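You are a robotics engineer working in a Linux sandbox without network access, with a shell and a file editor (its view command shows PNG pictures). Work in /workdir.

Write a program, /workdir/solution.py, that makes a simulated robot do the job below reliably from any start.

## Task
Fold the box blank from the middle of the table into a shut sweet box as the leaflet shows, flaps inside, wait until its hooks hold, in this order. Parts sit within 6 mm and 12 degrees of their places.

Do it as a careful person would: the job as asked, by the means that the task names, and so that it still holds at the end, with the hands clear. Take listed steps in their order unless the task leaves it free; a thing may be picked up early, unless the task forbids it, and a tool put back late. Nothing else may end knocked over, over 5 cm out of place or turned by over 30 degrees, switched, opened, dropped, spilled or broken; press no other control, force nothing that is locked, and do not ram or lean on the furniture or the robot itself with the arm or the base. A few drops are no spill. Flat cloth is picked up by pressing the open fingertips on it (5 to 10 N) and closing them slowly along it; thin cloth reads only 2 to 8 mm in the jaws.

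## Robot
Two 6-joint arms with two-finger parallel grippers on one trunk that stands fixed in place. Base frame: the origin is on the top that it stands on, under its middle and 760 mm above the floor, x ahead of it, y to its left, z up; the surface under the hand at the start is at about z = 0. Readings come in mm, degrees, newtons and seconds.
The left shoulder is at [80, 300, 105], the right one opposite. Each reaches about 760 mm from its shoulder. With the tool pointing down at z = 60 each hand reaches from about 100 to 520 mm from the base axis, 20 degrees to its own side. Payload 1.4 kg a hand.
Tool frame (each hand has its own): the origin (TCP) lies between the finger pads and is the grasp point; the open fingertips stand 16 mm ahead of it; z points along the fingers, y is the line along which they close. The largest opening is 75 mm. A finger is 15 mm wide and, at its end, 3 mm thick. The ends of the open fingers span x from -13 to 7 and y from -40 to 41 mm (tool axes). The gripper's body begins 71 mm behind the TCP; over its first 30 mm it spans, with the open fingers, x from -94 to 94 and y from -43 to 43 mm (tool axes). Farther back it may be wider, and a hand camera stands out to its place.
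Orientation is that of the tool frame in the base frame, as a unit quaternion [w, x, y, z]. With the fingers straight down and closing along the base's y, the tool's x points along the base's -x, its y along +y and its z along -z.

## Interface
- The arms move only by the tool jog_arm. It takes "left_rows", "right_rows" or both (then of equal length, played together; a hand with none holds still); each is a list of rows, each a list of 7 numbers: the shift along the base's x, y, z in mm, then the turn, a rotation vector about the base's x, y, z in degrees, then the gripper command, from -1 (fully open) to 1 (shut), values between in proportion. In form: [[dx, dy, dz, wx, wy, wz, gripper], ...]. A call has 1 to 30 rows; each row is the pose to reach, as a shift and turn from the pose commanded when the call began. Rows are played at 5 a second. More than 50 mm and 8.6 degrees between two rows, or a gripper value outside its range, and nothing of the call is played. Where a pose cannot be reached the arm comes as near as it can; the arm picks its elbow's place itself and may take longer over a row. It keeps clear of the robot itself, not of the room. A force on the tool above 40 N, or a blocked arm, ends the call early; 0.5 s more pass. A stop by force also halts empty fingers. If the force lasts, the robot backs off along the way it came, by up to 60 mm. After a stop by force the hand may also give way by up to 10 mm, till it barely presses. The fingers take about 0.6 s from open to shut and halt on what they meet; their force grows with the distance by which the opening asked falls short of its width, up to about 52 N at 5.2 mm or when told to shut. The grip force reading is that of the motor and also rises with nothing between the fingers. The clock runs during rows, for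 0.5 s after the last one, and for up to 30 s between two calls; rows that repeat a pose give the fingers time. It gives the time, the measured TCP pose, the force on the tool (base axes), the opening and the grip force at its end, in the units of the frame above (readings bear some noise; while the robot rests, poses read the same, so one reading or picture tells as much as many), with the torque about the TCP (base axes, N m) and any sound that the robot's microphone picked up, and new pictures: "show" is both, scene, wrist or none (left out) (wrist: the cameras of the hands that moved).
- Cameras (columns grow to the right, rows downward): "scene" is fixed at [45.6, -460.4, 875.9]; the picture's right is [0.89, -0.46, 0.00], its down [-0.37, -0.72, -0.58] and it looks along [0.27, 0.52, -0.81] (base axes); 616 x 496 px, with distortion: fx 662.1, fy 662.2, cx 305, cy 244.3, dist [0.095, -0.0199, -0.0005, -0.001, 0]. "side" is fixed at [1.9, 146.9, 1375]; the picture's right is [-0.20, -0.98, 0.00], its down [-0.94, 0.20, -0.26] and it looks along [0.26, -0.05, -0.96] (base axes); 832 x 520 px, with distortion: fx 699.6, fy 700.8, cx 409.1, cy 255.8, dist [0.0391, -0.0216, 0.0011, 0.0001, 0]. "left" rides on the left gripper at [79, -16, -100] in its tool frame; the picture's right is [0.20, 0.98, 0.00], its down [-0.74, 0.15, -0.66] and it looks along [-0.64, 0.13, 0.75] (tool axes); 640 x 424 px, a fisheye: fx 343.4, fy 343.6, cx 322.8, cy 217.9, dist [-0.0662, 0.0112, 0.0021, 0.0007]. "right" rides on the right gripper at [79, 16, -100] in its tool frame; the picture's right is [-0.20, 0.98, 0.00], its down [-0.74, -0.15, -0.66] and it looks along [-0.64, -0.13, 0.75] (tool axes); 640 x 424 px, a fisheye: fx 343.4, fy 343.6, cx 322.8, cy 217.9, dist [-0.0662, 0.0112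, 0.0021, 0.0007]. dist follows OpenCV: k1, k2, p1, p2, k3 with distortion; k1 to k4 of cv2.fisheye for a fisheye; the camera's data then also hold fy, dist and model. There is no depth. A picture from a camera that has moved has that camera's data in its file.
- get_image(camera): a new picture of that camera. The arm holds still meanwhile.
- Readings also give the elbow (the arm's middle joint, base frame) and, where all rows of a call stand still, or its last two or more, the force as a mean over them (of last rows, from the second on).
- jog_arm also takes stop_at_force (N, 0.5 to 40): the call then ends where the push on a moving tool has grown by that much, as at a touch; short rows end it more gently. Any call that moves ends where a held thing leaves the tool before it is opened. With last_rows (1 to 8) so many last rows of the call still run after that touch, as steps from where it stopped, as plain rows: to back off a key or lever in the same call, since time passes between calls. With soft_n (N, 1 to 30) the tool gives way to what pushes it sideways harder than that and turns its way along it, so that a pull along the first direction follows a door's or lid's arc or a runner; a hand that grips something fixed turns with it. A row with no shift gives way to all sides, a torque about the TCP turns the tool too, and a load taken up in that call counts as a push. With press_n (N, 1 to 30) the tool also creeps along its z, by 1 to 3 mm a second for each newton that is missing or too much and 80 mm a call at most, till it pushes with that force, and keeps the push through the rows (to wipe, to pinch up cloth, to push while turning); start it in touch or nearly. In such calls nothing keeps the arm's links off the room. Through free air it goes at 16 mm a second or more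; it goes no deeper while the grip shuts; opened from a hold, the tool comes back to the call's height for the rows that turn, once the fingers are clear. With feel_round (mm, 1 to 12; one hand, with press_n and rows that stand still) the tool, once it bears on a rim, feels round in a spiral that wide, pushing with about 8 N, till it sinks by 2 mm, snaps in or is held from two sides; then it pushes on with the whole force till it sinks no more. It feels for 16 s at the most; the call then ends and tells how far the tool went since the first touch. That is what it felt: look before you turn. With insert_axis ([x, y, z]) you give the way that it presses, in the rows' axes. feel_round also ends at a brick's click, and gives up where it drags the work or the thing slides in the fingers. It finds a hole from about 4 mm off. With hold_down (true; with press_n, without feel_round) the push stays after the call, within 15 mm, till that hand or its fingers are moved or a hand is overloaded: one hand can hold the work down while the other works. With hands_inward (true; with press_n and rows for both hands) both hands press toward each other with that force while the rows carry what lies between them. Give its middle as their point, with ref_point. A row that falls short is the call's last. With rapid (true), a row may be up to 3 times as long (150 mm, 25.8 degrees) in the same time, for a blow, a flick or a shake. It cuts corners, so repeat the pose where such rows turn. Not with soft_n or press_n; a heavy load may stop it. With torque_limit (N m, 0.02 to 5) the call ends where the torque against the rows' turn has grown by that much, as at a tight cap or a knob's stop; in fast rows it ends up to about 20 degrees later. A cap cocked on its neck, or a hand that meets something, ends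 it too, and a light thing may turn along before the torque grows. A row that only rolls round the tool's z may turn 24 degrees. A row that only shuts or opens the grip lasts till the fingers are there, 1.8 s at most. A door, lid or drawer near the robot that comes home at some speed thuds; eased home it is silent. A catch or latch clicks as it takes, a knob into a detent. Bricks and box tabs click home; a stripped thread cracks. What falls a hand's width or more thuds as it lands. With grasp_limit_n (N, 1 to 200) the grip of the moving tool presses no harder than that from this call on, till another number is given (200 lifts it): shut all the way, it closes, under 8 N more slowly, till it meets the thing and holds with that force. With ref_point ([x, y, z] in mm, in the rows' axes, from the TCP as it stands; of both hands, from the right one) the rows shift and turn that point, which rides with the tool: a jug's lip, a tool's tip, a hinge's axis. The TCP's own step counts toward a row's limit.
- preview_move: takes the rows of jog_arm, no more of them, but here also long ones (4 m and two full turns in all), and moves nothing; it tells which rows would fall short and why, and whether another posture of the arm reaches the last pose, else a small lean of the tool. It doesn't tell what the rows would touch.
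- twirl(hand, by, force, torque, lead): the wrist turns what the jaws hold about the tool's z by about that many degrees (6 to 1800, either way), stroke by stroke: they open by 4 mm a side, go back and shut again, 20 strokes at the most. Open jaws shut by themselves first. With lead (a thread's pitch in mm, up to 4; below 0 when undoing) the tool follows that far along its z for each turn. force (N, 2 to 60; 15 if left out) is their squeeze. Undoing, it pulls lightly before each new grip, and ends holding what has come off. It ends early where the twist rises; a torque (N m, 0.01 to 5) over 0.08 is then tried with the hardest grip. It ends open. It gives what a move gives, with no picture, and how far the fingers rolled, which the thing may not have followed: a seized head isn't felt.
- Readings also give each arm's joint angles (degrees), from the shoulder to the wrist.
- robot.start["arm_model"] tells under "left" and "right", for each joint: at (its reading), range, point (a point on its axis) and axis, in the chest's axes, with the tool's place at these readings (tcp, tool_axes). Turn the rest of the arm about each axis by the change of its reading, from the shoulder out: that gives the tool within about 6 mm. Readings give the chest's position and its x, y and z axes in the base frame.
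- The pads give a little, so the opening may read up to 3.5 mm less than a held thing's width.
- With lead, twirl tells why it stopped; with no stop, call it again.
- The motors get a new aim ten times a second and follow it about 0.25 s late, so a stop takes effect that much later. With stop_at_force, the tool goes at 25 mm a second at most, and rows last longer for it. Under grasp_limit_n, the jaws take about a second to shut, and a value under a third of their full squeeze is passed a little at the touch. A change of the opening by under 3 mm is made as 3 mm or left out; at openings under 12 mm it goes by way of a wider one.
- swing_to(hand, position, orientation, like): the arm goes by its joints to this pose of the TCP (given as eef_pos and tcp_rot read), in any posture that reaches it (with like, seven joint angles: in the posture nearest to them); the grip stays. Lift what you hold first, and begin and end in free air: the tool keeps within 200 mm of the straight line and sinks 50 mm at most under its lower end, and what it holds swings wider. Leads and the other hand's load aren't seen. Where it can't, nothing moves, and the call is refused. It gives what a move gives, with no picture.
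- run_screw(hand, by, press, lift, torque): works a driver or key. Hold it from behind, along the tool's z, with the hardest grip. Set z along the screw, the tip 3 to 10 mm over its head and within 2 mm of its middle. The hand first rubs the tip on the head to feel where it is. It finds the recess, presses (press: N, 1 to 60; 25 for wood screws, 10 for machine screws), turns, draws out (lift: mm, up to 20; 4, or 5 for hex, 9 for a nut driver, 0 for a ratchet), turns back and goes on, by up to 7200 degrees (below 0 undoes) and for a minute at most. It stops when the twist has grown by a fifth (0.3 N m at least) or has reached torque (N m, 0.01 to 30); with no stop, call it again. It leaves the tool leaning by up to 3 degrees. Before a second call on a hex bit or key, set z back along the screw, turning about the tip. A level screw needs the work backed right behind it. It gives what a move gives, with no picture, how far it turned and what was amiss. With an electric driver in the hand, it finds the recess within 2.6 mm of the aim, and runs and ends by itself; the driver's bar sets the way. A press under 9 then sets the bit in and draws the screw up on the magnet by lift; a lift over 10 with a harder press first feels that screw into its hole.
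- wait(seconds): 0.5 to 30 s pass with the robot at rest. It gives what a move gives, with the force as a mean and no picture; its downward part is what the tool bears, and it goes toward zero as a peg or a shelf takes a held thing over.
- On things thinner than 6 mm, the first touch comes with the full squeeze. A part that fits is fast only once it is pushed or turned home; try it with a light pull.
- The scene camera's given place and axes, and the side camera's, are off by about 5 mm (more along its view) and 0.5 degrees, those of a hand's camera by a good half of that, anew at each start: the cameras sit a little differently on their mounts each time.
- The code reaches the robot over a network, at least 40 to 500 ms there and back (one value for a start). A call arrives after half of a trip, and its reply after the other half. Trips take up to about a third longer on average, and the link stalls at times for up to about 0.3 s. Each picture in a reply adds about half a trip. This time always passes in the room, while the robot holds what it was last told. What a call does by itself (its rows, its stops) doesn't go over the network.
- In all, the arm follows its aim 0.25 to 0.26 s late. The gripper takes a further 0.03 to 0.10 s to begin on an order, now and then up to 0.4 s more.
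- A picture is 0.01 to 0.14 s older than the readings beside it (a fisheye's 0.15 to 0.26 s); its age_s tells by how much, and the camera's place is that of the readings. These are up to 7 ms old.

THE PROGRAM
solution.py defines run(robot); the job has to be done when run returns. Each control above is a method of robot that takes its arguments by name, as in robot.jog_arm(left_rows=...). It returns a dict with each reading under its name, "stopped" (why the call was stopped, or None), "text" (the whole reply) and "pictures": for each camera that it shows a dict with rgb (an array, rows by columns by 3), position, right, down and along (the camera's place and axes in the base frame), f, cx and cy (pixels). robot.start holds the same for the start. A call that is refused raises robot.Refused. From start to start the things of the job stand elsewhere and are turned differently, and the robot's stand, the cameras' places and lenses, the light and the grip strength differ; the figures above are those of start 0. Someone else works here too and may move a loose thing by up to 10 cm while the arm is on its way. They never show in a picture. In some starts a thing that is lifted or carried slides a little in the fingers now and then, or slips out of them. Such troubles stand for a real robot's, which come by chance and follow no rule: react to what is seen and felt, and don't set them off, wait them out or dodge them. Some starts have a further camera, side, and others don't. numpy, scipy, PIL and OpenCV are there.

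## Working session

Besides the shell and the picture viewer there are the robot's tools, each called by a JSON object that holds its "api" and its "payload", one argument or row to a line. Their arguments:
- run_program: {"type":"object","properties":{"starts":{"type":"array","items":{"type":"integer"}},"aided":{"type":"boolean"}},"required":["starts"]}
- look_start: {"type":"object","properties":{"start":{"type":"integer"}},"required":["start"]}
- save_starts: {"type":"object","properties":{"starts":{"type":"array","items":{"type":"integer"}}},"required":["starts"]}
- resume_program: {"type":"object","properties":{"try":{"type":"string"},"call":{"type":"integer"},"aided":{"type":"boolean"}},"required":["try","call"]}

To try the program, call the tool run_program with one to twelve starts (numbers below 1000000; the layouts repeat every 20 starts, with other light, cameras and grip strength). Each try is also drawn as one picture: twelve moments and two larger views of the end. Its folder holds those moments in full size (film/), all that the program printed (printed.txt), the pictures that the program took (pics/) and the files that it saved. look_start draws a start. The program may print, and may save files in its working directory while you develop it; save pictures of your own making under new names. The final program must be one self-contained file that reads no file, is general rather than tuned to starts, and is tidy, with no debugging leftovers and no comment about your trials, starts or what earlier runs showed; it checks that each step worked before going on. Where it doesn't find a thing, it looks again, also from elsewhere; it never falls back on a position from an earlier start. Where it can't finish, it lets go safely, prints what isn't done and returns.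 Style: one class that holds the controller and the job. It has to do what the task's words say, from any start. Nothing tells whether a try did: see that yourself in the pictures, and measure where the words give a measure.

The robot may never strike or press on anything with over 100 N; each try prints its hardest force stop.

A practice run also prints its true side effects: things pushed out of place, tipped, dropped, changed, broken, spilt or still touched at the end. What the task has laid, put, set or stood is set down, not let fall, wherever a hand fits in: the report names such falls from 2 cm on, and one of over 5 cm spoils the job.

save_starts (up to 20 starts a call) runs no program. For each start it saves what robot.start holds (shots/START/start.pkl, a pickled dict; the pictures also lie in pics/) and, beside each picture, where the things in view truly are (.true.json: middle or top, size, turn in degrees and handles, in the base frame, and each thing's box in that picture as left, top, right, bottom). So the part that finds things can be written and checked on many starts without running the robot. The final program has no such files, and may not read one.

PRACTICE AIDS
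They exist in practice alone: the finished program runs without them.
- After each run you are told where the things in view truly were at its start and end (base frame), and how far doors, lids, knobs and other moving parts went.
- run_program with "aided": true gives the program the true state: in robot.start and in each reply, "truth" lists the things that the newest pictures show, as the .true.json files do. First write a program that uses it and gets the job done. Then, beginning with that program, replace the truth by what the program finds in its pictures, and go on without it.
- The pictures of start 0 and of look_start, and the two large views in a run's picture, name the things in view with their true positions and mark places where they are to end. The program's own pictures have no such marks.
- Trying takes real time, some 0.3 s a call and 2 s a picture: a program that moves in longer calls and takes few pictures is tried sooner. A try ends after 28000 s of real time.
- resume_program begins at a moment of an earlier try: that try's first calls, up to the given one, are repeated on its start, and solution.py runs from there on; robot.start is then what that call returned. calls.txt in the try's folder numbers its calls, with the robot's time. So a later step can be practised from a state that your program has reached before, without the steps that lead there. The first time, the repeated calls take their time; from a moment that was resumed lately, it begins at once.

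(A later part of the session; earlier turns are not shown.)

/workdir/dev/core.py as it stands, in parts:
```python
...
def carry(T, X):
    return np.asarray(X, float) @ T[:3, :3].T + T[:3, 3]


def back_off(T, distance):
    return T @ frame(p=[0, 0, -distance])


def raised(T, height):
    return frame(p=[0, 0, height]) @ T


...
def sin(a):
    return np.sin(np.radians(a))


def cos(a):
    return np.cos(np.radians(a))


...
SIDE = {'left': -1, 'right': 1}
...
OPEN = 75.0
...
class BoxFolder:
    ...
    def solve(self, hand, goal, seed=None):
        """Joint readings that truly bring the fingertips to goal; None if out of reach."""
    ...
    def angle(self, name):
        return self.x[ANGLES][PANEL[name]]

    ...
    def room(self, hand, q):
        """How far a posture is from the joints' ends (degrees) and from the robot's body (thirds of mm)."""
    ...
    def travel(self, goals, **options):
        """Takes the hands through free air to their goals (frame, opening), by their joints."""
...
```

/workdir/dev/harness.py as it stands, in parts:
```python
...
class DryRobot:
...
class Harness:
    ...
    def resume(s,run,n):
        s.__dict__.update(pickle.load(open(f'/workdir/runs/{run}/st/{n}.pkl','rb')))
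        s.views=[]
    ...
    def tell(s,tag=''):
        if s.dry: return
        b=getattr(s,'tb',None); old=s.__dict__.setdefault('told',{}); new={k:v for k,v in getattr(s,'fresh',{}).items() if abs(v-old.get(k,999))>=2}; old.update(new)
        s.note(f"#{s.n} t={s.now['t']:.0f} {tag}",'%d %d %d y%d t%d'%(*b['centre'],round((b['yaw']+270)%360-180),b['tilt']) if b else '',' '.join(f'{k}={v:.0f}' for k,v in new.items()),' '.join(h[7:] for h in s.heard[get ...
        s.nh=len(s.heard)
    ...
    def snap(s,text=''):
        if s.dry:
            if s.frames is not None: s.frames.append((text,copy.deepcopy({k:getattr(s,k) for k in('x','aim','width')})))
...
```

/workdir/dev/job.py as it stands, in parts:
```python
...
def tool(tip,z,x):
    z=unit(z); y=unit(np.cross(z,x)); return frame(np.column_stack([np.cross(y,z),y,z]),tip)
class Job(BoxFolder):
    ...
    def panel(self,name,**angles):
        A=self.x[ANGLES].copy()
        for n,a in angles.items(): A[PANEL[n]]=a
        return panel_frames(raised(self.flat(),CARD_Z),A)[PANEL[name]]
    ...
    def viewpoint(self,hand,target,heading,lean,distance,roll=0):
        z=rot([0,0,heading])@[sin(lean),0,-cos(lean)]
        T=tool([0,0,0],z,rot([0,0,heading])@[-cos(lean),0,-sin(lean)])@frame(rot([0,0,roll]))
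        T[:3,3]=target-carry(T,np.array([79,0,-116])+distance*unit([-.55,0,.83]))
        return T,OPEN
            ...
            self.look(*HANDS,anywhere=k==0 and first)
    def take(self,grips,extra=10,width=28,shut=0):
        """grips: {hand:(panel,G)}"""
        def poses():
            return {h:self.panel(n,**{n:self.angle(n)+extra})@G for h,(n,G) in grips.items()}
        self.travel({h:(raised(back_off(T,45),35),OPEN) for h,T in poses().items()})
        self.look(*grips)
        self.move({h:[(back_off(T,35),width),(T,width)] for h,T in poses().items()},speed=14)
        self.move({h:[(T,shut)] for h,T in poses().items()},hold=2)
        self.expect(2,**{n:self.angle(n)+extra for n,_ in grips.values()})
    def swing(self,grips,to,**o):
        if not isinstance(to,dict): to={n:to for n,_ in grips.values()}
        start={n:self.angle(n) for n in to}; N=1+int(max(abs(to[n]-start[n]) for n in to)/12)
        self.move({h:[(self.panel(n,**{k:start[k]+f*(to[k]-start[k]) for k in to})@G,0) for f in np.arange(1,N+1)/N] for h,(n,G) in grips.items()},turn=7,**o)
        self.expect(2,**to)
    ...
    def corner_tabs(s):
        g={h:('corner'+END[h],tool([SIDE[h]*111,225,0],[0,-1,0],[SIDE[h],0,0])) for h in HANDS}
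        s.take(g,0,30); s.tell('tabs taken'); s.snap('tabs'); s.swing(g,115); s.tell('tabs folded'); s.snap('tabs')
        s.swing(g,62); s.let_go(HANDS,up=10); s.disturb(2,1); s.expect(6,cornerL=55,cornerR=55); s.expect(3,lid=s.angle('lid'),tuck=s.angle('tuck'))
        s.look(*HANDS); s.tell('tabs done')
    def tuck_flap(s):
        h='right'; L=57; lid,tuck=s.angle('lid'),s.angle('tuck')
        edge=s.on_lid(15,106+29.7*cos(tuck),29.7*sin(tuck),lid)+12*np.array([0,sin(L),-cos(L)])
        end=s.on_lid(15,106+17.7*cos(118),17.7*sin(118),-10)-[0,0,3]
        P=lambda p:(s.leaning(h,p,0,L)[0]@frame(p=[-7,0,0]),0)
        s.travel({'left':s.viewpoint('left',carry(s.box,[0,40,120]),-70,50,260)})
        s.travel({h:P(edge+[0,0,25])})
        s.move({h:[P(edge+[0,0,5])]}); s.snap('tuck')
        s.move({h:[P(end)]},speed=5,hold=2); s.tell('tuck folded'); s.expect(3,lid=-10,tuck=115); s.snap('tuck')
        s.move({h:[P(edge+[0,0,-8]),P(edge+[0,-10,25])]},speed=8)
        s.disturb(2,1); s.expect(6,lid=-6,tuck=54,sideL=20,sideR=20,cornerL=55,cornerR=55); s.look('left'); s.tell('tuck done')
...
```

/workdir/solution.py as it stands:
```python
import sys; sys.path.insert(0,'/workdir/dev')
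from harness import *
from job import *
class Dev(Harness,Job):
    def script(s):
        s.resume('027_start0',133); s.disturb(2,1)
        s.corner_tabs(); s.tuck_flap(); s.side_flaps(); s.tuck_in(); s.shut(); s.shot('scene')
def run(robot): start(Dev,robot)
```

```bash
cd /workdir; cat dev/harness.py; cat tmp/dry.py; cat dev/viz.py
```

```text
import os,sys,time,copy
from viz import *
from scipy.spatial import ConvexHull
def cyl(a,b,r,n=10):
    a,b=np.array(a,float),np.array(b,float); d=unit(b-a); e=unit(np.cross(d,[.3,.5,.8])); f=np.cross(d,e)
    ring=[r*(e*cos(t)+f*sin(t)) for t in np.arange(n)*360/n]; return np.vstack([a+ring,b+ring])
def parts(j,hand,q,w):
    T,P,A=j.true_chain(hand,q); out=[('f' if i<6 else 'rack',carry(T,h)) for i,h in enumerate(hand_hulls(w))]
    y=-18 if hand=='left' else 18
    out.append(('motor',carry(T,cyl([-44,0,-116],[-44,0,-200],32))))
    out.append(('cam',carry(T,np.array([89,y,-127])+19*BALL)))
    out.append(('stalk',carry(T,cyl([-12,0,-135],[89,y,-127],8,6))))
    out.append(('w5',cyl(P[4]+A[4]*15,P[4]-A[4]*70,34)))
    out.append(('w4',np.vstack([cyl(P[3]-A[3]*38,P[3]+A[3]*38,34),cyl(P[4]+A[4]*15,P[4]-A[4]*40,30)])))
    out.append(('fore',cyl(P[2],P[3],38))); out.append(('upper',cyl(P[1],P[2],36)))
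    return out
def surf(H):
    f=np.linspace(0,1,6)[:,None,None]; s=ConvexHull(H).simplices; e=np.vstack([s[:,:2],s[:,1:],s[:,::2]])
    return (f*H[e[:,0]]+(1-f)*H[e[:,1]]).reshape(-1,3)
def sdist(H,X):
    eq=ConvexHull(H).equations; return (X@eq[:,:3].T+eq[:,3]).max(1).min()
def panel_pts():
    out=[]
    for i,P in enumerate(OUTLINE):
        g=np.mgrid[P[:,0].min():P[:,0].max():5,P[:,1].min():P[:,1].max():5].reshape(2,-1).T
        g=g[[cv2.pointPolygonTest(P.astype(np.float32),tuple(map(float,x)),False)>=0 for x in g]]
        out.append(np.vstack([np.c_[g,np.zeros(len(g))],EDGE_PLACE[EDGE_PANEL==i]]))
    return out
PP=panel_pts()
POLE=cyl([0,0,0],[0,0,900],27); FOOT=cyl([0,0,0],[0,0,100],52)
PILE=np.array(list(itertools.product((230,530),(222,500),(-10,55))),float)
def clear(j,cfg,box=True,lim=12):
    """cfg {hand:(q,w)} -> {pair: distance} under lim"""
    out={}; H={h:parts(j,h,*cfg[h]) for h in HANDS}
    def put(k,d):
        if d<lim: out[k]=min(out.get(k,1e9),d)
    near=lambda a,b:np.maximum(a.min(0)-b.max(0),b.min(0)-a.max(0)).max()<lim
    F=panel_frames(j.box,j.x[ANGLES]); X=[carry(f,p) for f,p in zip(F,PP)]
    for h in HANDS:
        for n,a in H[h]:
            if n!='upper': put(f'{h[0]}.{n}/table',a[:,2].min())
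            low=a[a[:,2]<260]
            if len(low): put(f'{h[0]}.{n}/FAR',520-low[:,0].max())
            if near(a,PILE): put(f'{h[0]}.{n}/PILE',sdist(PILE,surf(a)))
            for o in (POLE,FOOT):
                if near(a,o): put(f'{h[0]}.{n}/pole',sdist(o,surf(a)))
            if n in('f','rack','cam','motor'):
                for nm,o in (('base',cyl([60,300*(1 if h=='left' else -1),0],[60,300*(1 if h=='left' else -1),140],48)),H[h][-1]):
                    if near(a,o): put(f'{h[0]}.{n}/{nm}',sdist(o,surf(a)))
            if box:
                for name,x in zip(PANELS,X):
                    if near(a,x): put(f'{h[0]}.{n}/{name}',sdist(a,x))
    for n,a in H['left']:
        for m,b in H['right']:
            if near(a,b): put(f'l.{n}/r.{m}',min(sdist(a,surf(b)),sdist(b,surf(a))))
    return out
def sketch(j,cfg=None,eye=(-1,-.5,.7),size=480,sc=1.1,text='',at=None):
    cfg=cfg or {h:(j.aim[h],j.width[h]) for h in HANDS}
    d=-unit(eye); r=unit(np.cross(d,[0,0,1])); dn=np.cross(d,r); R=np.array([r,dn,d]); c=carry(j.box,[0,0,80] if at is None else at)
    tris=[]
    for F,P,n in zip(panel_frames(j.box,j.x[ANGLES]),OUTLINE,PANELS):
        X=carry(F,np.c_[P,np.zeros(len(P))]); tris.append((X,(120,170,210) if n[:-1] not in('fhook','bhook','corner') else (90,140,230),True))
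    for h in HANDS:
        for n,a in parts(j,h,*cfg[h]):
            hull=ConvexHull(a)
            for s,e in zip(hull.simplices,hull.equations):
                if e[:3]@d<0: tris.append((a[s],(200,120,90) if h=='left' else (110,180,110),False))
    im=np.full((size,size,3),245,np.uint8); Z=np.full((size,size),1e9); yy,xx=np.mgrid[:size,:size]
    for X,col,edge in tris:
        Y=(X-c)@R.T*sc; p=Y[:,:2]+size/2; n=np.linalg.svd(Y-Y.mean(0))[2][2]
        if abs(n[2])<.02: continue
        m=np.zeros((size,size),np.uint8); cv2.fillPoly(m,[p.round().astype(np.int32)],1)
        if edge: cv2.polylines(m,[p.round().astype(np.int32)],True,2)
        z=Y[0,2]-((xx-p[0,0])*n[0]+(yy-p[0,1])*n[1])/n[2]; k=(m>0)&(z<Z); Z[k]=z[k]
        im[k]=np.array(col)*(.55+.45*abs(n@unit([.3,.5,.8]))); im[k&(m==2)]=30
    cv2.putText(im,text,(4,16),0,.5,(0,0,200),1); return im
def truth_state(r):
    T=[t for t in r.get('truth',[]) if -290<t['centre'][1]<270 and t['centre'][0]<515]
    b=[t for t in T if t['name']=='box blank']; out={TRUE[t['name']]:t['now'] for t in T if t['name'] in TRUE}
    return (b[0] if b else None),out
class DryRobot:
    Refused=RuntimeError
    def __init__(s): s.start=Fake(0).start
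class Harness:
    dry=False; n=0; verbose=True; frames=None
    def say(s,*a):
        t=' '.join(str(x) for x in a)
        if s.dry: print(t)
        else: open('full.txt','a').write(t+'\n')
    def note(s,*a):
        print(*a)
        if not s.dry: s.say('==',*a)
    def save(s):
        if not s.dry:
            os.makedirs('st',exist_ok=True)
            pickle.dump({k:v for k,v in s.__dict__.items() if k not in('robot','views','now')}|{'now':{k:v for k,v in s.now.items() if k!='pictures'},'views':[]},open(f'st/{s.n}.pkl','wb'))
    def resume(s,run,n):
        s.__dict__.update(pickle.load(open(f'/workdir/runs/{run}/st/{n}.pkl','rb')))
        s.views=[]
    def call(s,tool,**a):
        if s.dry: return
        s.save()
        r=super().call(tool,**a); s.n+=1
        if 'truth' in r:
            b,t=truth_state(r); s.tr=getattr(s,'tr',{})|t; s.fresh=t
            if b: s.tb=b
        if tool=='get_image': return r
        for l in r['text'].split('\n'):
            if l and not (l.startswith(('t:','left_','right_','chest')) or 'joints allow' in l): s.say('    >',l[:250])
        if r['stopped']: s.note(f'#{s.n} STOPPED',r['stopped'][:200])
        return r
    def tell(s,tag=''):
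        if s.dry: return
        b=getattr(s,'tb',None); old=s.__dict__.setdefault('told',{}); new={k:v for k,v in getattr(s,'fresh',{}).items() if abs(v-old.get(k,999))>=2}; old.update(new)
        s.note(f"#{s.n} t={s.now['t']:.0f} {tag}",'%d %d %d y%d t%d'%(*b['centre'],round((b['yaw']+270)%360-180),b['tilt']) if b else '',' '.join(f'{k}={v:.0f}' for k,v in new.items()),' '.join(h[7:] for h in s.heard[getattr(s,'nh',0):] if 'thud' not in h))
        s.nh=len(s.heard)
    def play(s,steps,hold=0,**o):
        if s.dry:
            N=max(map(len,steps.values())); worst={}
            for i in sorted({*range(0,N,2),N-1}):
                cfg={h:steps[h][min(i,len(steps[h])-1)] if h in steps else (s.aim[h],s.width[h]) for h in HANDS}
                for k,d in clear(s,cfg,box=s.boxcheck).items(): worst[k]=min(worst.get(k,99),d)
            for h in steps: s.aim[h],s.width[h]=steps[h][-1]
            mg=min(np.minimum(q-s.model[h]['range'][:,0],s.model[h]['range'][:,1]-q).min() for h in steps for q,_ in steps[h])
            s.time=getattr(s,'time',0)+(N+hold)*.2+.8
            print(f'  {sys._getframe(2).f_code.co_name}:{sys._getframe(2).f_lineno} {"".join(h[0] for h in steps)} rows {N} margin {mg:.0f}',' '.join(f'{k}={d:.0f}' for k,d in sorted(worst.items(),key=lambda x:x[1])[:9]))
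            return True
        ok=super().play(steps,hold,**o)
        t=f"#{s.n} t={s.now['t']} {sys._getframe(2).f_code.co_name}:{sys._getframe(2).f_lineno}"
        for h in steps:
            E=inv(s.box)@s.pose(h); A=inv(s.box)@s.aimed(h)
            t+=f" | {h[0]} at {E[:3,3]} err {E[:3,3]-A[:3,3]} {rotvec(E[:3,:3]@A[:3,:3].T)} F {np.array(s.now[h+'_force'])@s.box[:3,:3]} w {s.now[h+'_width']}"
        s.say(t)
        if getattr(s,'fresh',None): s.say('      T:',s.tb['centre'] if hasattr(s,'tb') else '',' '.join(f'{k}={v:.0f}' for k,v in s.fresh.items()))
        return ok
    boxcheck=True
    def look(s,*c,**k):
        if s.dry: s.snap('look'); s.time=getattr(s,'time',0)+1.5; return .9
        t=time.time(); q=super().look(*c,**k); os.makedirs('ov',exist_ok=True)
        for v in s.views[-len(c):]: cv2.imwrite(f"ov/{s.n:03d}_{v['name']}.jpg",overlay(v,1,f'{q:.2f}'))
        sd=np.sqrt(np.diag(s.P))[ANGLES]
        s.say(f'#{s.n} look {c} share {q:.2f} pose',s.x[POSE],'true',getattr(s,'tb',{}).get('centre'),' '.join(f"{n}={s.angle(n):.0f}"+(f"({s.tr[n]:.0f})" if n in getattr(s,'fresh',{}) else '')+('?' if sd[i]>3 else '') for i,n in enumerate(PANELS) if i),f'{time.time()-t:.1f}s')
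        return q
    def snap(s,text=''):
        if s.dry:
            if s.frames is not None: s.frames.append((text,copy.deepcopy({k:getattr(s,k) for k in('x','aim','width')})))
    def shot(s,*cams):
        if s.dry: return s.snap('shot')
        os.makedirs('ov',exist_ok=True)
        for c in cams: cv2.imwrite(f'ov/{s.n+1:03d}_{c}.jpg',s.call('get_image',camera=c)['pictures'][c]['rgb'][...,::-1])
    def pose(s,h): return s.aimed(h) if s.dry else super().pose(h)

def start(cls,robot):
    if 'arm_model' not in robot.start:
        j=cls(DryRobot()); j.robot=robot
    else: j=cls(robot)
    try: j.script()
    except Halt as e: j.note('HALT',e)
    j.save()
import sys; sys.path.insert(0,'dev'); sys.path.insert(0,'.')
from harness import *
import solution
j=solution.Dev(DryRobot()); j.dry=True; j.frames=[]
try: j.script()
except Halt as e: print('HALT',e); j.snap('halt')
print('time',j.time)
sel=[int(a) for a in sys.argv[1].split(',')] if len(sys.argv)>1 else []
eyes=eval(sys.argv[2]) if len(sys.argv)>2 else [(-1,-.5,.7)]
ims=[]
for i in sel:
    t,st=j.frames[i]; j.__dict__.update(st)
    for e in eyes: ims.append(sketch(j,eye=e,text=f'{i} {t}'))
print([f'{i}:{t}' for i,(t,_) in enumerate(j.frames)])
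if ims: sheet(ims,min(3,len(ims)),1)
import sys,json,pickle,glob
from core import *
np.set_printoptions(suppress=True,linewidth=220,precision=1)
TRUE={'front wall':'front','back wall':'back','far end wall':'endR','near end wall':'endL','far front hook tab':'fhookR','near front hook tab':'fhookL','far back hook tab':'bhookR','near back hook tab':'bhookL','lid':'lid','tuck flap':'tuck','far lid side flap':'sideR','near lid side flap':'sideL','far lid corner tab':'cornerR','near lid corner tab':'cornerL'}
A0=np.array([dict(floor=0,front=51.5,back=-1.4,endR=23.9,endL=37.8,fhookR=10,fhookL=20,bhookR=24,bhookL=61.9,lid=1,tuck=34,sideR=33.9,sideL=31.9,cornerR=16,cornerL=41.9)[n] for n in PANELS])
def load(f):
    c=json.load(open(f[:-4]+'.json')); c['rgb']=cv2.imread(f)[...,::-1].copy(); return c
def overlay(v,k=1,text=''):
    im=cv2.resize(v['cam']['rgb'][...,::-1],None,fx=k,fy=k,interpolation=cv2.INTER_CUBIC); m=v.get('edges')
    im[cv2.resize(cv2.morphologyEx(v['free'],cv2.MORPH_GRADIENT,np.ones((2,2))),(im.shape[1],im.shape[0]),interpolation=0)>0]=(255,128,0)
    if m:
      for p,d,w,u in zip(m['p'],m['offset'],m['weight'],m['outline']|m['inner']):
        cv2.circle(im,tuple(((p+.5)*k).astype(int)),1,(0,255,0) if w>0 and abs(d)<2 else (0,0,255) if u else (255,255,0),-1)
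    cv2.putText(im,text,(5,im.shape[0]-8),0,0.6,(0,255,255),2)
    return im
def sheet(ims,cols,sc,out='/workdir/tmp/m.png'):
    ims=[cv2.resize(i,None,fx=sc,fy=sc,interpolation=cv2.INTER_AREA) for i in ims]
    h=max(i.shape[0] for i in ims); w=max(i.shape[1] for i in ims)
    ims=[cv2.copyMakeBorder(i,0,h-i.shape[0],0,w-i.shape[1],0) for i in ims]
    while len(ims)%cols: ims.append(np.zeros((h,w,3),np.uint8))
    cv2.imwrite(out,np.vstack([np.hstack(ims[j:j+cols]) for j in range(0,len(ims),cols)]))
class Fake:
    def __init__(s,n): s.start=pickle.load(open(f'/workdir/shots/{n}/start.pkl','rb'))
```

```bash
cd /workdir; sed -n 365,432p dev/core.py; ls runs | tail -8; ls start0/pics; ls runs/027_start0 runs/027_start0/film
```

```text
                X = X[X[:, 2] > 0.1 * np.linalg.norm(X, axis=1)]
                if len(X) > 2:
                    hull = cv2.convexHull(project(cam, X).round().astype(np.int32))
                    cv2.fillConvexPoly(free, hull, 0)
                    cv2.polylines(free, [hull], True, 0, 21 if name in HANDS else 9)
        return view

    @staticmethod
    def edge_scores(view, T, reach, wanted=True):
        """For the edge points in sight: how much the picture looks like such an edge, across it."""
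        cam, R = view['cam'], T[EDGE_PANEL, :3, :3]
        X = np.einsum('nij,nj->ni', R, EDGE_PLACE) + T[EDGE_PANEL, :3, 3]
        p = project(cam, X)
        along = project(cam, X + np.einsum('nij,nj->ni', R, EDGE_TANGENT)) - p
        inward = project(cam, X + np.einsum('nij,nj->ni', R, EDGE_INWARD)) - p
        scale, far = np.linalg.norm(along, axis=1) + 1e-9, np.linalg.norm(X, axis=1)
        along /= scale[:, None]
        n = along[:, ::-1] * [-1, 1]
        n *= np.where((inward * n).sum(1) < 0, 1, -1)[:, None]
        k = np.flatnonzero(wanted & (X[:, 2] > 0.3 * far) & (scale > 0.25)
                           & (sample(view['free'], p[:, None], cv2.INTER_NEAREST)[:, 0] > 0))
        k = k[first_hit(T, X[k]) > 1 - 2.5 / far[k]]
        if len(k) < 2:
            return None
        X, p, n, along, scale, kind = X[k], p[k], n[k], along[k], scale[k], EDGE_KIND[k]
        within, beyond, farther = np.isfinite(first_hit(T, rays(cam, np.vstack(
            [p + n * o for o in (-3, 2.5, min(reach, 6) + 1)])))).reshape(3, -1)
        outline = within & ~beyond & ~farther & (kind != SLIT)
        fold = ~within & beyond & farther & (kind == CREASE)
        across = np.arange(-reach - 3, reach + 3.5)
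        grid = (p[:, None, None] + n[:, None, None] * across[None, :, None, None]
                + (along * np.clip(1.4 * scale, 1, 3.5)[:, None])[:, None, None] * np.linspace(-1, 1, 5)[:, None])

        def profile(image):
            a = sample(image, grid.reshape(len(k), -1, 2)).reshape(len(k), -1, 5).mean(2)
            return {d: a[:, 3 + d:len(across) - 3 + d] for d in range(-3, 4)}

        c, light, free = profile(view['card']), profile(view['light']), profile(view['free'])
        step = (c[-1] + c[-2] - c[1] - c[2]) / 2
        ridge = light[0] - (light[-2] + light[2] + light[-3] + light[3]) / 4
        sharp = abs(light[-1] - light[1])
        on_card = (np.minimum(c[-3], c[3]) > 0.25) & (within & beyond)[:, None]
        inner = np.choose(kind[:, None], [np.maximum(1.5 * ridge - 0.5 * sharp, sharp) / 0.04,
                                          np.maximum(2.2 * ridge - 0.5 * sharp, 0.8 * sharp) / 0.03, -ridge / 0.03])
        score = np.select([outline[:, None], fold[:, None], on_card],
                          [step * (3.75 + 5 * np.minimum(sharp, 0.25)), -5 * step, inner])
        score = np.maximum(score, 0) * (np.minimum(free[-3], free[3]) > 0.9)
        return dict(k=k, X=X, p=p, n=n, scale=scale, outline=outline | fold, inner=within & beyond, score=score)

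    def find_edges(self, view, T, reach):
        """Adds how far from its expected place each edge point is seen, and a weight."""
        m = self.edge_scores(view, T, reach)
        if m:
            S, across = m['score'], np.arange(-reach, reach + 0.5)
            peak = np.zeros(S.shape, bool)
            peak[:, 1:-1] = (S[:, 1:-1] >= S[:, :-2]) & (S[:, 1:-1] > S[:, 2:])
            j = (np.minimum(S, 2.5 + 0.1 * S) * peak * np.exp(-(across / reach) ** 2)).argmax(1)
            i, j = np.arange(len(S)), np.clip(j, 1, len(across) - 2)
            a, b, c = S[i, j - 1], S[i, j], S[i, j + 1]
            m['offset'] = across[j] + np.clip(0.5 * (a - c) / np.minimum(a - 2 * b + c, -1e-6), -0.5, 0.5)
            m['weight'] = (np.where(m['outline'], 1, 0.7 if reach <= 6 else 0.25)
                           * (peak[i, j] & (b > 1)) * np.minimum(m['scale'], 1))
        return m

    def linearise(self, views, x, reach):
        """Rows d(offset)/d(state, each camera's own wobble), offsets and weights."""
        panels = panel_frames(self.box_frame(x), x[ANGLES])
        box = ([twist(e, x[3:6]) for e in np.eye(3)] + [shift(e) for e in np.eye(3)]
020_start0
021_start0
022_start0
023_start0
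024_start0
025_start0
026_start0
027_start0
000_left.json
000_left.png
000_right.json
000_right.png
000_scene.json
000_scene.png
000_side.json
000_side.png
runs/027_start0:
calls.txt
film
film.png
full.txt
ov
pics
printed.txt
solution.py
st

runs/027_start0/film:
00_187s.png
01_197s.png
02_197s.png
03_208s.png
04_220s.png
05_220s.png
06_233s.png
07_233s.png
08_246s.png
09_250s.png
10_250s.png
11_250s.png
```

View /workdir/start0/pics/000_scene.png

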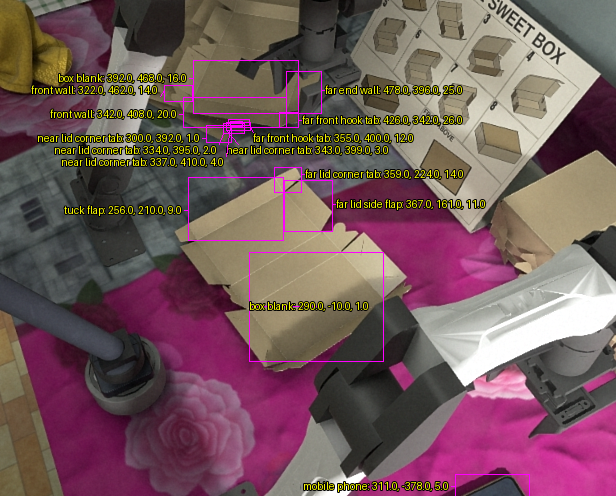

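```bash
cd /workdir; ls runs/027_start0/ov; tail -5 runs/027_start0/printed.txt; python dev/mont.py tmp/m.png 2 1 runs/027_start0/film/11_250s.png $(ls runs/027_start0/ov/* | tail -3); cat dev/mont.py
```

```text
103_left.jpg
108_left.jpg
113_right.jpg
121_right.jpg
124_right.jpg
131_right.jpg
133_scene.jpg
#121 t=228 off 278 -1 1 y-87 t0  
#126 t=239 back wiped 278 -1 1 y-87 t0 bhookR=90 
#127 t=242 pressed 277 -2 1 y-85 t0 front=91 
#131 t=246 off 276 -1 1 y-87 t0 tuck=27 
#132 t=250 end 276 -1 1 y-87 t0  
import sys,cv2,numpy as np,glob,os
# usage: mont.py out cols scale files...
out,cols,sc=sys.argv[1],int(sys.argv[2]),float(sys.argv[3])
fs=sys.argv[4:]
ims=[]
for f in fs:
    im=cv2.imread(f); im=cv2.resize(im,None,fx=sc,fy=sc,interpolation=cv2.INTER_CUBIC if sc>1 else cv2.INTER_AREA)
    cv2.putText(im,os.path.basename(f)[:-4],(5,18),0,0.55,(0,255,0),2); ims.append(im)
h=max(i.shape[0] for i in ims); w=max(i.shape[1] for i in ims)
ims=[cv2.copyMakeBorder(i,0,h-i.shape[0],0,w-i.shape[1],0) for i in ims]
while len(ims)%cols: ims.append(np.zeros((h,w,3),np.uint8))
cv2.imwrite(out,np.vstack([np.hstack(ims[j:j+cols]) for j in range(0,len(ims),cols)]))
```

View /workdir/tmp/m.png

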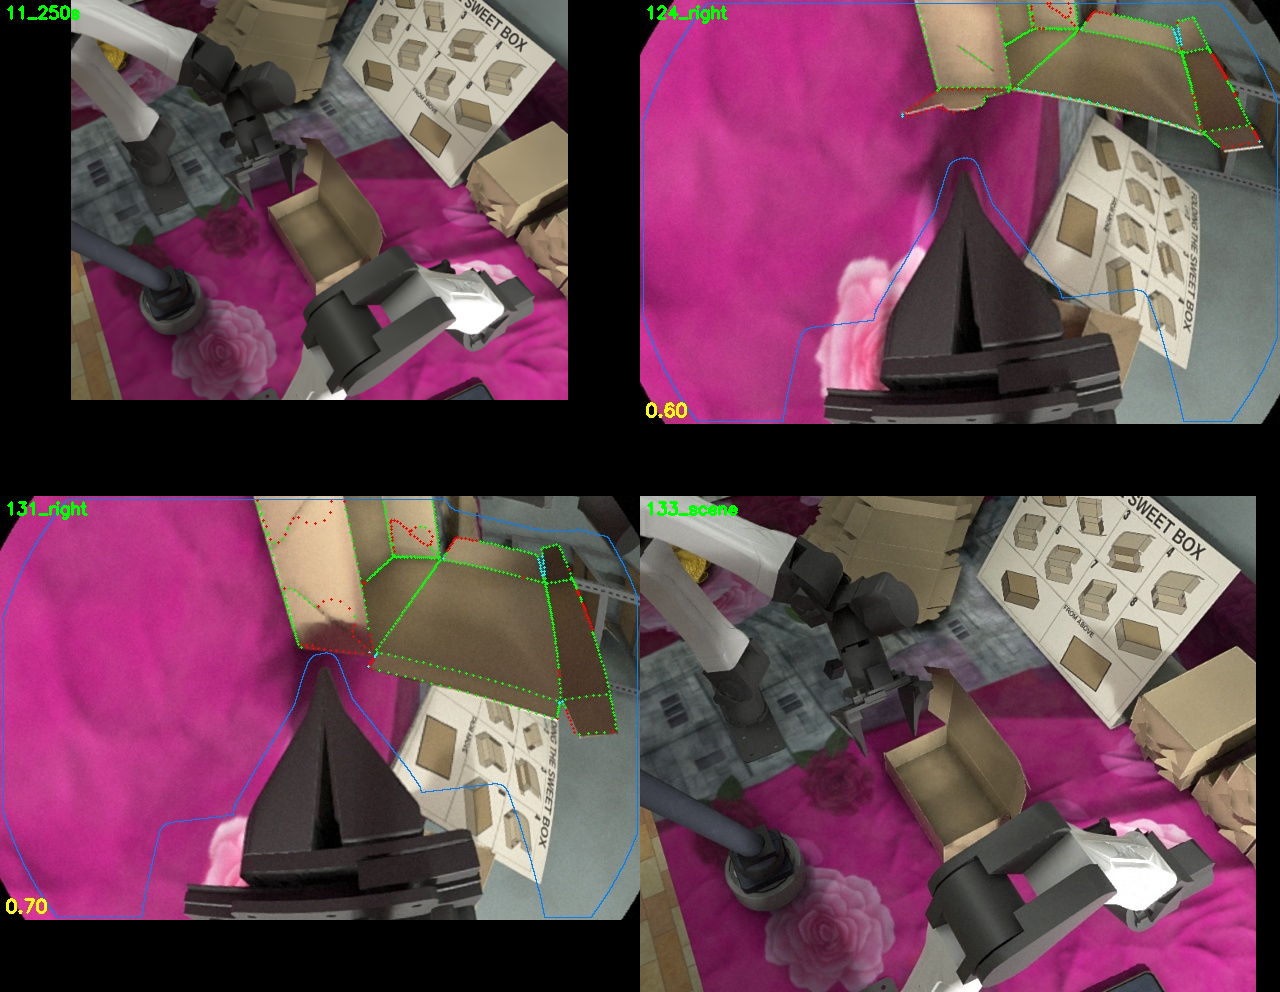

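```bash
cd /workdir; cat > tmp/r1.py <<'E'
import sys; sys.path.insert(0,'dev'); sys.path.insert(0,'.')
from harness import *
import solution
j=solution.Dev(DryRobot()); j.dry=True; j.resume('027_start0',133)
print(j.x[POSE], dict(zip(PANELS,j.x[ANGLES].round())))
print(j.model['left']['range'])
for x0 in (276,310):
  j.x[3]=x0
  for lam in (0,15,30):
    for h in HANDS:
        s=SIDE[h]; n='corner'+END[h]; G=tool([s*111,225,0],[-s*sin(lam),-cos(lam),0],[s,0,0])
        out=[]
        for a,b in ((j.angle(n),45),(j.angle(n),30),(j.angle(n),0),(60,0),(90,0),(115,0),(62,30)):
            q=j.solve(h,back_off(j.panel(n,**{n:a})@G,b)); out.append(round(j.room(h,q)))
        print(x0,lam,h,out, q.round() if q is not None else None)
E
python tmp/r1.py
```

```text
[ -0.3  -0.  -86.2 272.7   0.2   1.5] {'floor': np.float64(0.0), 'front': np.float64(89.0), 'back': np.float64(90.0), 'lid': np.float64(-6.0), 'tuck': np.float64(28.0), 'endR': np.float64(92.0), 'fhookR': np.float64(89.0), 'bhookR': np.float64(88.0), 'sideR': np.float64(25.0), 'cornerR': np.float64(17.0), 'endL': np.float64(89.0), 'fhookL': np.float64(91.0), 'bhookL': np.float64(89.0), 'sideL': np.float64(29.0), 'cornerL': np.float64(42.0)}
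[[-148.  173.]
 [ -88.  118.]
 [   2.  175.]
 [ -88.   88.]
 [   2.  178.]
 [-118.  118.]]Traceback (most recent call last):
  File "/workdir/tmp/r1.py", line 11, in <module>
    s=SIDE[h]; n='corner'+END[h]; G=tool([s*111,225,0],[-s*sin(lam),-cos(lam),0],[s,0,0])
                                    ^^^^
NameError: name 'tool' is not defined. Did you mean: 'bool'?
```

```bash
cd /workdir; sed -i 's/^import solution/import solution\nfrom job import */' tmp/r1.py; python tmp/r1.py | tail -12
```

```text
276 0 left [6, 10, 17, 17, 17, 18, 10] [ 48.   6.  79.  78. 105.  17.]
276 0 right [6, 10, 17, 16, 16, 17, 9] [ 43.   7.  79.  79. 101.  11.]
276 15 left [25, 29, 33, 34, 29, 21, 28] [ 52.  -9.  99.  60. 112.  17.]
276 15 right [22, 25, 31, 33, 31, 24, 29] [ 46. -10. 100.  59. 105.  10.]
276 30 left [27, 28, 31, 31, 31, 21, 29] [ 58. -24. 117.  43. 120.  15.]
276 30 right [35, 38, 44, 30, 40, 30, 27] [ 48. -25. 120.  40. 109.   7.]
310 0 left [7, 11, 18, 18, 18, 19, 11] [ 43.  11.  73.  77. 104.  13.]
310 0 right [6, 10, 17, 16, 16, 17, 9] [ 39.  13.  72.  79. 100.   7.]
310 15 left [28, 31, 37, 37, 32, 24, 31] [ 47.  -5.  96.  57. 109.  12.]
310 15 right [22, 26, 32, 37, 34, 27, 31] [ 41.  -5.  96.  57. 102.   5.]
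310 30 left [34, 36, 39, 38, 42, 28, 35] [ 51. -20. 116.  37. 115.   9.]
310 30 right [36, 39, 45, 38, 50, 36, 33] [ 42. -20. 117.  36. 104.   2.]
```

```bash
cd /workdir; python - <<'E'
import re
s=open('dev/job.py').read()
s=s.replace("def take(self,grips,extra=10,width=28,shut=0):","def take(self,grips,extra=10,width=28,shut=0,up=35):")
s=s.replace("self.travel({h:(raised(back_off(T,45),35),OPEN) for h,T in poses().items()})","self.travel({h:(raised(back_off(T,45 if up else 60),up),OPEN) for h,T in poses().items()})")
s=s.replace("tool([SIDE[h]*111,225,0],[0,-1,0],[SIDE[h],0,0])","tool([SIDE[h]*111,225,0],[-SIDE[h]*sin(12),-cos(12),0],[SIDE[h],0,0])")
s=s.replace("s.take(g,0,30); s.tell('tabs taken')","s.take(g,0,30,up=0); s.tell('tabs taken')")
open('dev/job.py','w').write(s)
E
python tmp/dry.py
```

```text
  take:36 lr rows 23 margin 13 
  take:38 lr rows 5 margin 18 l.f/sideL=12
  take:39 lr rows 2 margin 28 r.f/cornerR=-0 l.f/cornerL=-0 l.f/sideL=12
  swing:44 lr rows 18 margin 20 l.cam/r.cam=-13 l.cam/r.stalk=-2 l.stalk/r.cam=-2 l.f/cornerL=-2 r.f/cornerR=-1 l.stalk/r.stalk=6 l.f/tuck=9 r.f/tuck=9 l.f/sideL=12
  swing:44 lr rows 10 margin 22 l.f/cornerL=-1 r.f/cornerR=-1 l.cam/r.cam=8 l.f/tuck=9 r.f/tuck=9
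  let_go:55 lr rows 8 margin 18 l.f/cornerL=12 r.f/cornerR=12
  tuck_flap:171 l rows 11 margin 22 l.f/sideL=4
  tuck_flap:172 r rows 11 margin 21 l.f/sideL=4
  tuck_flap:173 r rows 2 margin 45 l.f/sideL=4 r.f/tuck=5
  tuck_flap:174 r rows 8 margin 45 r.f/tuck=-1 r.f/lid=3 l.f/sideL=4
  tuck_flap:175 r rows 9 margin 42 r.f/tuck=1 l.f/sideL=5 r.f/lid=10
  side_flaps:182 lr rows 13 margin 27 
  side_flaps:183 lr rows 3 margin 28 l.f/sideL=7 r.f/sideR=7
  side_flaps:184 lr rows 14 margin 28 r.f/cornerR=-5 l.f/cornerL=-5 l.f/sideL=-2 r.f/sideR=-2 l.rack/cornerL=4 r.rack/cornerR=6 r.rack/sideR=8 l.cam/PILE=11
  side_flaps:186 lr rows 11 margin 16 r.f/sideR=-1 l.f/sideL=-1 l.cam/PILE=1 r.f/endR=7 l.f/endL=8 r.f/cornerR=9 l.f/cornerL=9 l.stalk/PILE=12
  side_flaps:187 lr rows 7 margin 16 l.f/endL=5 r.f/sideR=5 l.f/sideL=6 r.f/endR=7
  tuck_in:194 l rows 10 margin 6 
  tuck_in:194 l rows 9 margin 9 l.rack/lid=1 l.f/lid=1 l.f/back=2 l.rack/back=7 l.f/table=8
  tuck_in:195 r rows 8 margin 33 l.rack/lid=1 l.f/lid=1 l.f/back=2 l.rack/back=7 l.f/table=8
  tuck_in:197 r rows 10 margin 34 r.f/tuck=-1 l.rack/lid=1 l.f/lid=1 l.f/back=2 l.rack/back=7 l.f/table=8
  tuck_in:198 rl rows 11 margin 27 l.f/lid=-5 l.f/back=-5 r.f/tuck=-3 r.f/lid=-1 l.rack/lid=2 r.rack/tuck=4 l.rack/back=7 l.f/floor=7 l.f/table=8
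  tuck_in:199 r rows 5 margin 29 l.f/lid=-5 l.f/back=-4 r.f/tuck=-2 r.f/lid=-2 l.rack/lid=3 r.f/front=5 r.rack/lid=6 r.rack/tuck=6 l.rack/back=7
  tuck_in:200 rl rows 6 margin 25 l.f/lid=-4 l.f/back=-4 r.f/tuck=-1 r.f/lid=-1 r.f/front=2 l.rack/lid=5 l.rack/back=7 l.f/table=8 l.f/floor=10
  tuck_in:201 rl rows 7 margin 6 
  shut:204 r rows 6 margin 39 r.f/lid=1 r.f/tuck=2
  shut:204 r rows 5 margin 36 r.f/tuck=-2 r.f/lid=-2 r.f/front=3 r.rack/tuck=8 r.rack/lid=9
  shut:205 r rows 7 margin 37 r.f/lid=-2 r.f/tuck=-2 r.f/front=7
time 78.69999999999997
['0:look', '1:tabs', '2:tabs', '3:look', '4:tuck', '5:tuck', '6:look', '7:look', '8:flaps', '9:flaps', '10:half', '11:look', '12:stop', '13:on', '14:pushed', '15:down', '16:shot']
```

```bash
cd /workdir; python - <<'E'
s=open('dev/job.py').read()
s=s.replace("s.swing(g,115); s.tell('tabs folded'); s.snap('tabs')","s.swing(g,dict(cornerL=115,cornerR=85)); s.tell('tab folded'); s.swing(g,dict(cornerL=85,cornerR=115)); s.tell('tabs folded'); s.snap('tabs')")
s=s.replace("s.viewpoint('left',carry(s.box,[0,40,120]),-70,50,260)","s.viewpoint('left',carry(s.box,[-20,40,120]),-70,50,290)")
open('dev/job.py','w').write(s)
E
python tmp/dry.py 2,4,5,8,9,10 | head -14
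```

```text
  take:36 lr rows 23 margin 13 
  take:38 lr rows 5 margin 18 l.f/sideL=12
  take:39 lr rows 2 margin 28 r.f/cornerR=-0 l.f/cornerL=-0 l.f/sideL=12
  swing:44 lr rows 14 margin 20 r.f/cornerR=-1 l.f/cornerL=-1 l.f/tuck=9 l.f/sideL=12
  swing:44 lr rows 6 margin 22 r.f/cornerR=-1 l.f/cornerL=-1 r.f/tuck=9 l.f/tuck=9
  swing:44 lr rows 10 margin 24 l.f/cornerL=-1 r.f/cornerR=-1 r.f/tuck=9
  let_go:55 lr rows 8 margin 18 r.f/cornerR=12 l.f/cornerL=12
  tuck_flap:171 l rows 9 margin 20 
  tuck_flap:172 r rows 11 margin 21 
  tuck_flap:173 r rows 2 margin 45 r.f/tuck=5
  tuck_flap:174 r rows 8 margin 45 r.f/tuck=-1 r.f/lid=3
  tuck_flap:175 r rows 9 margin 42 r.f/tuck=1 r.f/lid=10
  side_flaps:182 lr rows 12 margin 27 
  side_flaps:183 lr rows 3 margin 28 l.f/sideL=7 r.f/sideR=7
```

View /workdir/tmp/m.png

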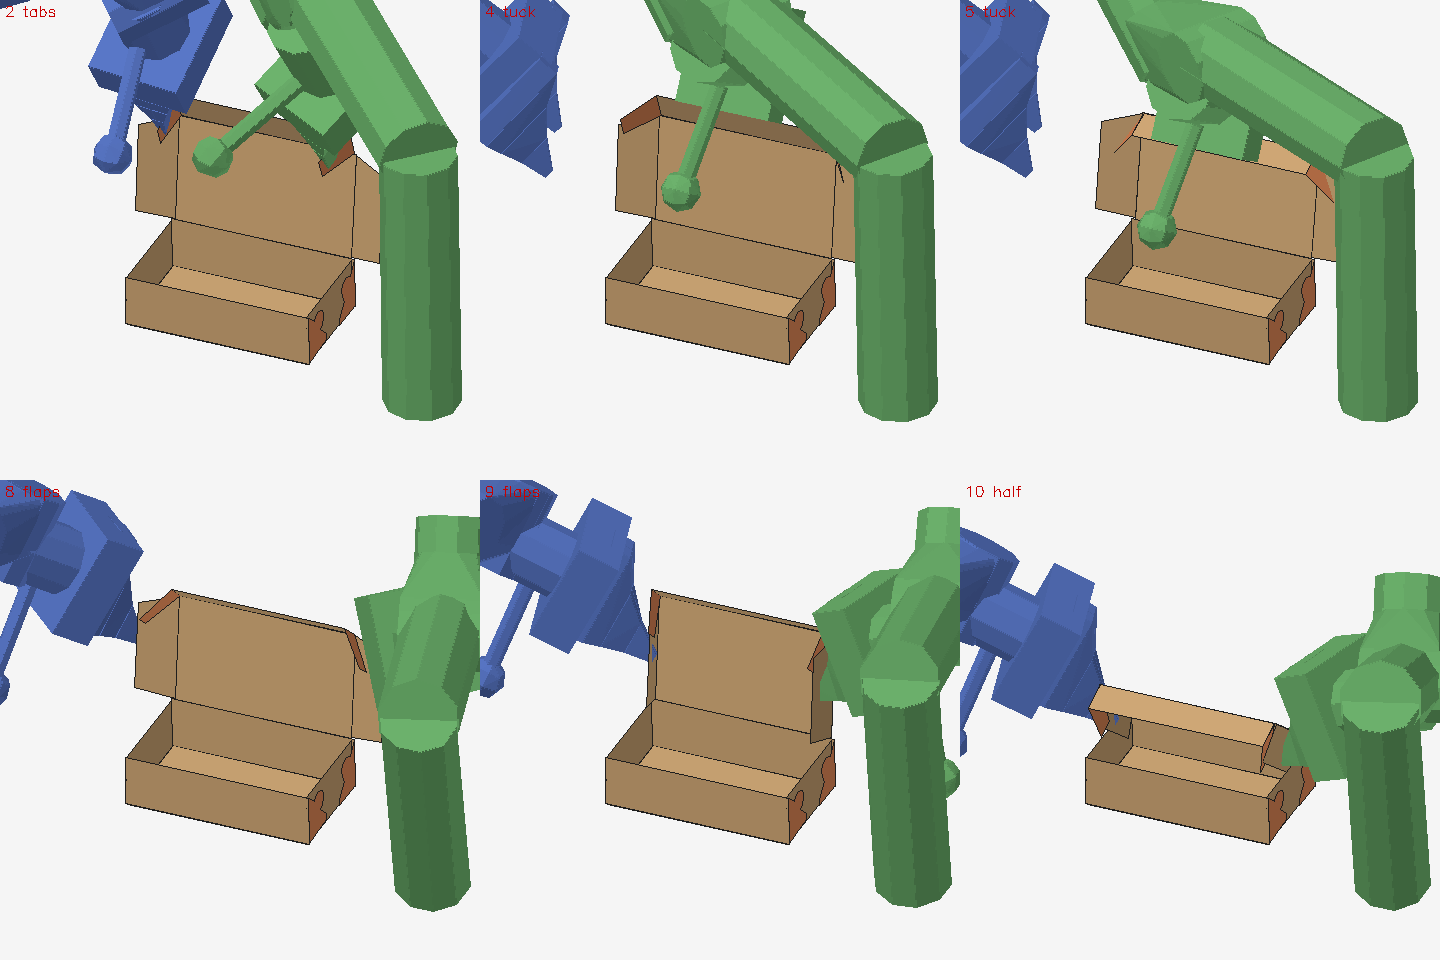

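{"api": "resume_program", "payload": {
  "try": "runs/027_start0",
  "call": 133,
  "aided": true
}}

```text
start 0: the program ran to its end; ended at 336 s after 43 calls; force stops 0; side effects: none; picture: runs/028_start0/film.png
truly, at the start (base frame, mm): box blank middle [290.0, -10.0, 1.0], turned -81.0 degrees; far front hook tab middle [426.0, 342.0, 26.0], turned to 20.0 degrees (shut 90.0, open 0.0); far lid corner tab middle [359.0, 224.0, 14.0], turned to 16.0 degrees (shut 90.0, open 0.0); far front hook tab middle [355.0, 400.0, 12.0], turned to -0.0 degrees (shut 90.0, open 0.0); far end wall middle [478.0, 396.0, 25.0], turned to 22.0 degrees (shut 90.0, open 0.0); front wall middle [342.0, 408.0, 20.0], turned to 13.0 degrees (shut 90.0, open 0.0); near lid corner tab middle [343.0, 399.0, 3.0], turned to 0.0 degrees (shut 90.0, open 0.0); near lid corner tab middle [334.0, 395.0, 2.0], turned to 0.0 degrees (shut 90.0, open 0.0); near lid corner tab middle [337.0, 410.0, 4.0], turned to 0.0 degrees (shut 90.0, open 0.0); mobile phone middle [311.0, -378.0, 5.0], turned -93.0 degrees; far lid side flap middle [367.0, 161.0, 11.0], turned to 33.9 degrees (shut 90.0, open 0.0); near lid corner tab middle [300.0, 392.0, 1.0], turned to 0.0 degrees (shut 90.0, open 0.0); tuck flap middle [256.0, 210.0, 9.0], turned to 34.0 degrees (shut 90.0, open 0.0); box blank middle [392.0, 468.0, 16.0], turned -130.0 degrees; near lid side flap middle [603.0, -261.0, 139.0], turned to 88.7 degrees (shut 90.0, open 0.0); front wall middle [322.0, 462.0, 14.0], turned to -0.0 degrees (shut 90.0, open 0.0)
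truly, at the end (base frame, mm): box blank middle [233.0, -13.0, 1.0], turned 169.0 degrees; tuck flap middle [173.0, -2.0, 83.0], turned to 32.8 degrees (shut 90.0, open 0.0); lid middle [237.0, -14.0, 68.0], turned to 70.3 degrees (shut 90.0, open 0.0); front wall middle [180.0, -3.0, 26.0], turned to 89.6 degrees (shut 90.0, open 0.0); far lid corner tab middle [155.0, -102.0, 73.0], turned to 32.7 degrees (shut 90.0, open 0.0); far lid side flap middle [215.0, -116.0, 63.0], turned to 21.0 degrees (shut 90.0, open 0.0); near back hook tab middle [285.0, 69.0, 23.0], turned to 88.4 degrees (shut 90.0, open 0.0); back wall middle [286.0, -23.0, 26.0], turned to 90.0 degrees (shut 90.0, open 0.0); near lid corner tab middle [192.0, 97.0, 73.0], turned to 32.4 degrees (shut 90.0, open 0.0); near lid side flap middle [253.0, 88.0, 63.0], turned to 21.1 degrees (shut 90.0, open 0.0); far end wall middle [216.0, -101.0, 25.0], turned to 89.7 degrees (shut 90.0, open 0.0); far front hook tab middle [180.0, -96.0, 24.0], turned to 88.9 degrees (shut 90.0, open 0.0); near end wall middle [249.0, 74.0, 25.0], turned to 89.6 degrees (shut 90.0, open 0.0); near front hook tab middle [213.0, 83.0, 24.0], turned to 88.7 degrees (shut 90.0, open 0.0); far back hook tab middle [252.0, -109.0, 23.0], turned to 88.8 degrees (shut 90.0, open 0.0); far lid side flap middle [558.0, -111.0, 137.0], turned to 88.7 degrees (shut 90.0, open 0.0)
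truly, parts that move: far front hook tab turns from 90 (shut) to 0 (open) degrees: 20 at the start, 20 to 20 on the way, 20 at the end; far lid corner tab turns from 90 (shut) to 0 (open) degrees: 16 at the start, 9.5 to 115.8 on the way, 32.7 at the end; far front hook tab turns from 90 (shut) to 0 (open) degrees: -0 at the start, -0 to -0 on the way, -0 at the end; far end wall turns from 90 (shut) to 0 (open) degrees: 22 at the start, 22 to 90.8 on the way, 89.7 at the end; front wall turns from 90 (shut) to 0 (open) degrees: 13 at the start, 13 to 13 on the way, 13 at the end; near lid corner tab turns from 90 (shut) to 0 (open) degrees: 0 at the start, 0 to 0 on the way, 0 at the end; near lid corner tab turns from 90 (shut) to 0 (open) degrees: 0 at the start, 0 to 0 on the way, 0 at the end; near lid corner tab turns from 90 (shut) to 0 (open) degrees: 0 at the start, 0 to 0 on the way, 0 at the end
#139 t=262 tabs taken 277 -1 1 y-87 t0  
#140 t=265 tab folded 279 -2 1 y-87 t0 cornerL=115 cornerR=85 
#141 t=267 tabs folded 280 -3 1 y-86 t0 cornerL=84 cornerR=116 
#146 t=274 tabs done 279 -1 1 y-87 t0 cornerL=58 cornerR=59 
#150 t=285 tuck folded 279 -1 1 y-87 t1 tuck=65 
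#153 t=289 tuck done 279 -1 1 y-87 t0 tuck=39 lid=-1 
#159 t=301 flaps in 253 -13 1 y-99 t0 sideL=53 sideR=39 tuck=36 
#160 t=304 lid half 232 -19 1 y-101 t0 sideL=64 lid=11 cornerL=64 
#164 t=308 flaps done 231 -19 1 y-101 t0 sideL=45 cornerL=58 
#168 t=319 on tuck 233 -13 1 y-101 t0 tuck=39 lid=61 sideR=34 sideL=35 
#169 t=322 pushed 233 -13 1 y-101 t0 lid=73 sideR=21 sideL=21 
#170 t=324 down 233 -13 1 y-101 t0 lid=86 tuck=36 sideR=11 sideL=10 cornerR=36 cornerL=36 
#171 t=326 released 233 -13 1 y-101 t0 lid=81 cornerR=46 cornerL=45 sideL=12 
#174 t=333 shut 233 -13 1 y-101 t0 lid=88 tuck=33 sideL=8 bhookL=88 sideR=8 cornerL=10 cornerR=10 
#175 t=335 end 233 -13 1 y-101 t0 lid=71 cornerR=33 sideR=21 cornerL=32 sideL=21
```

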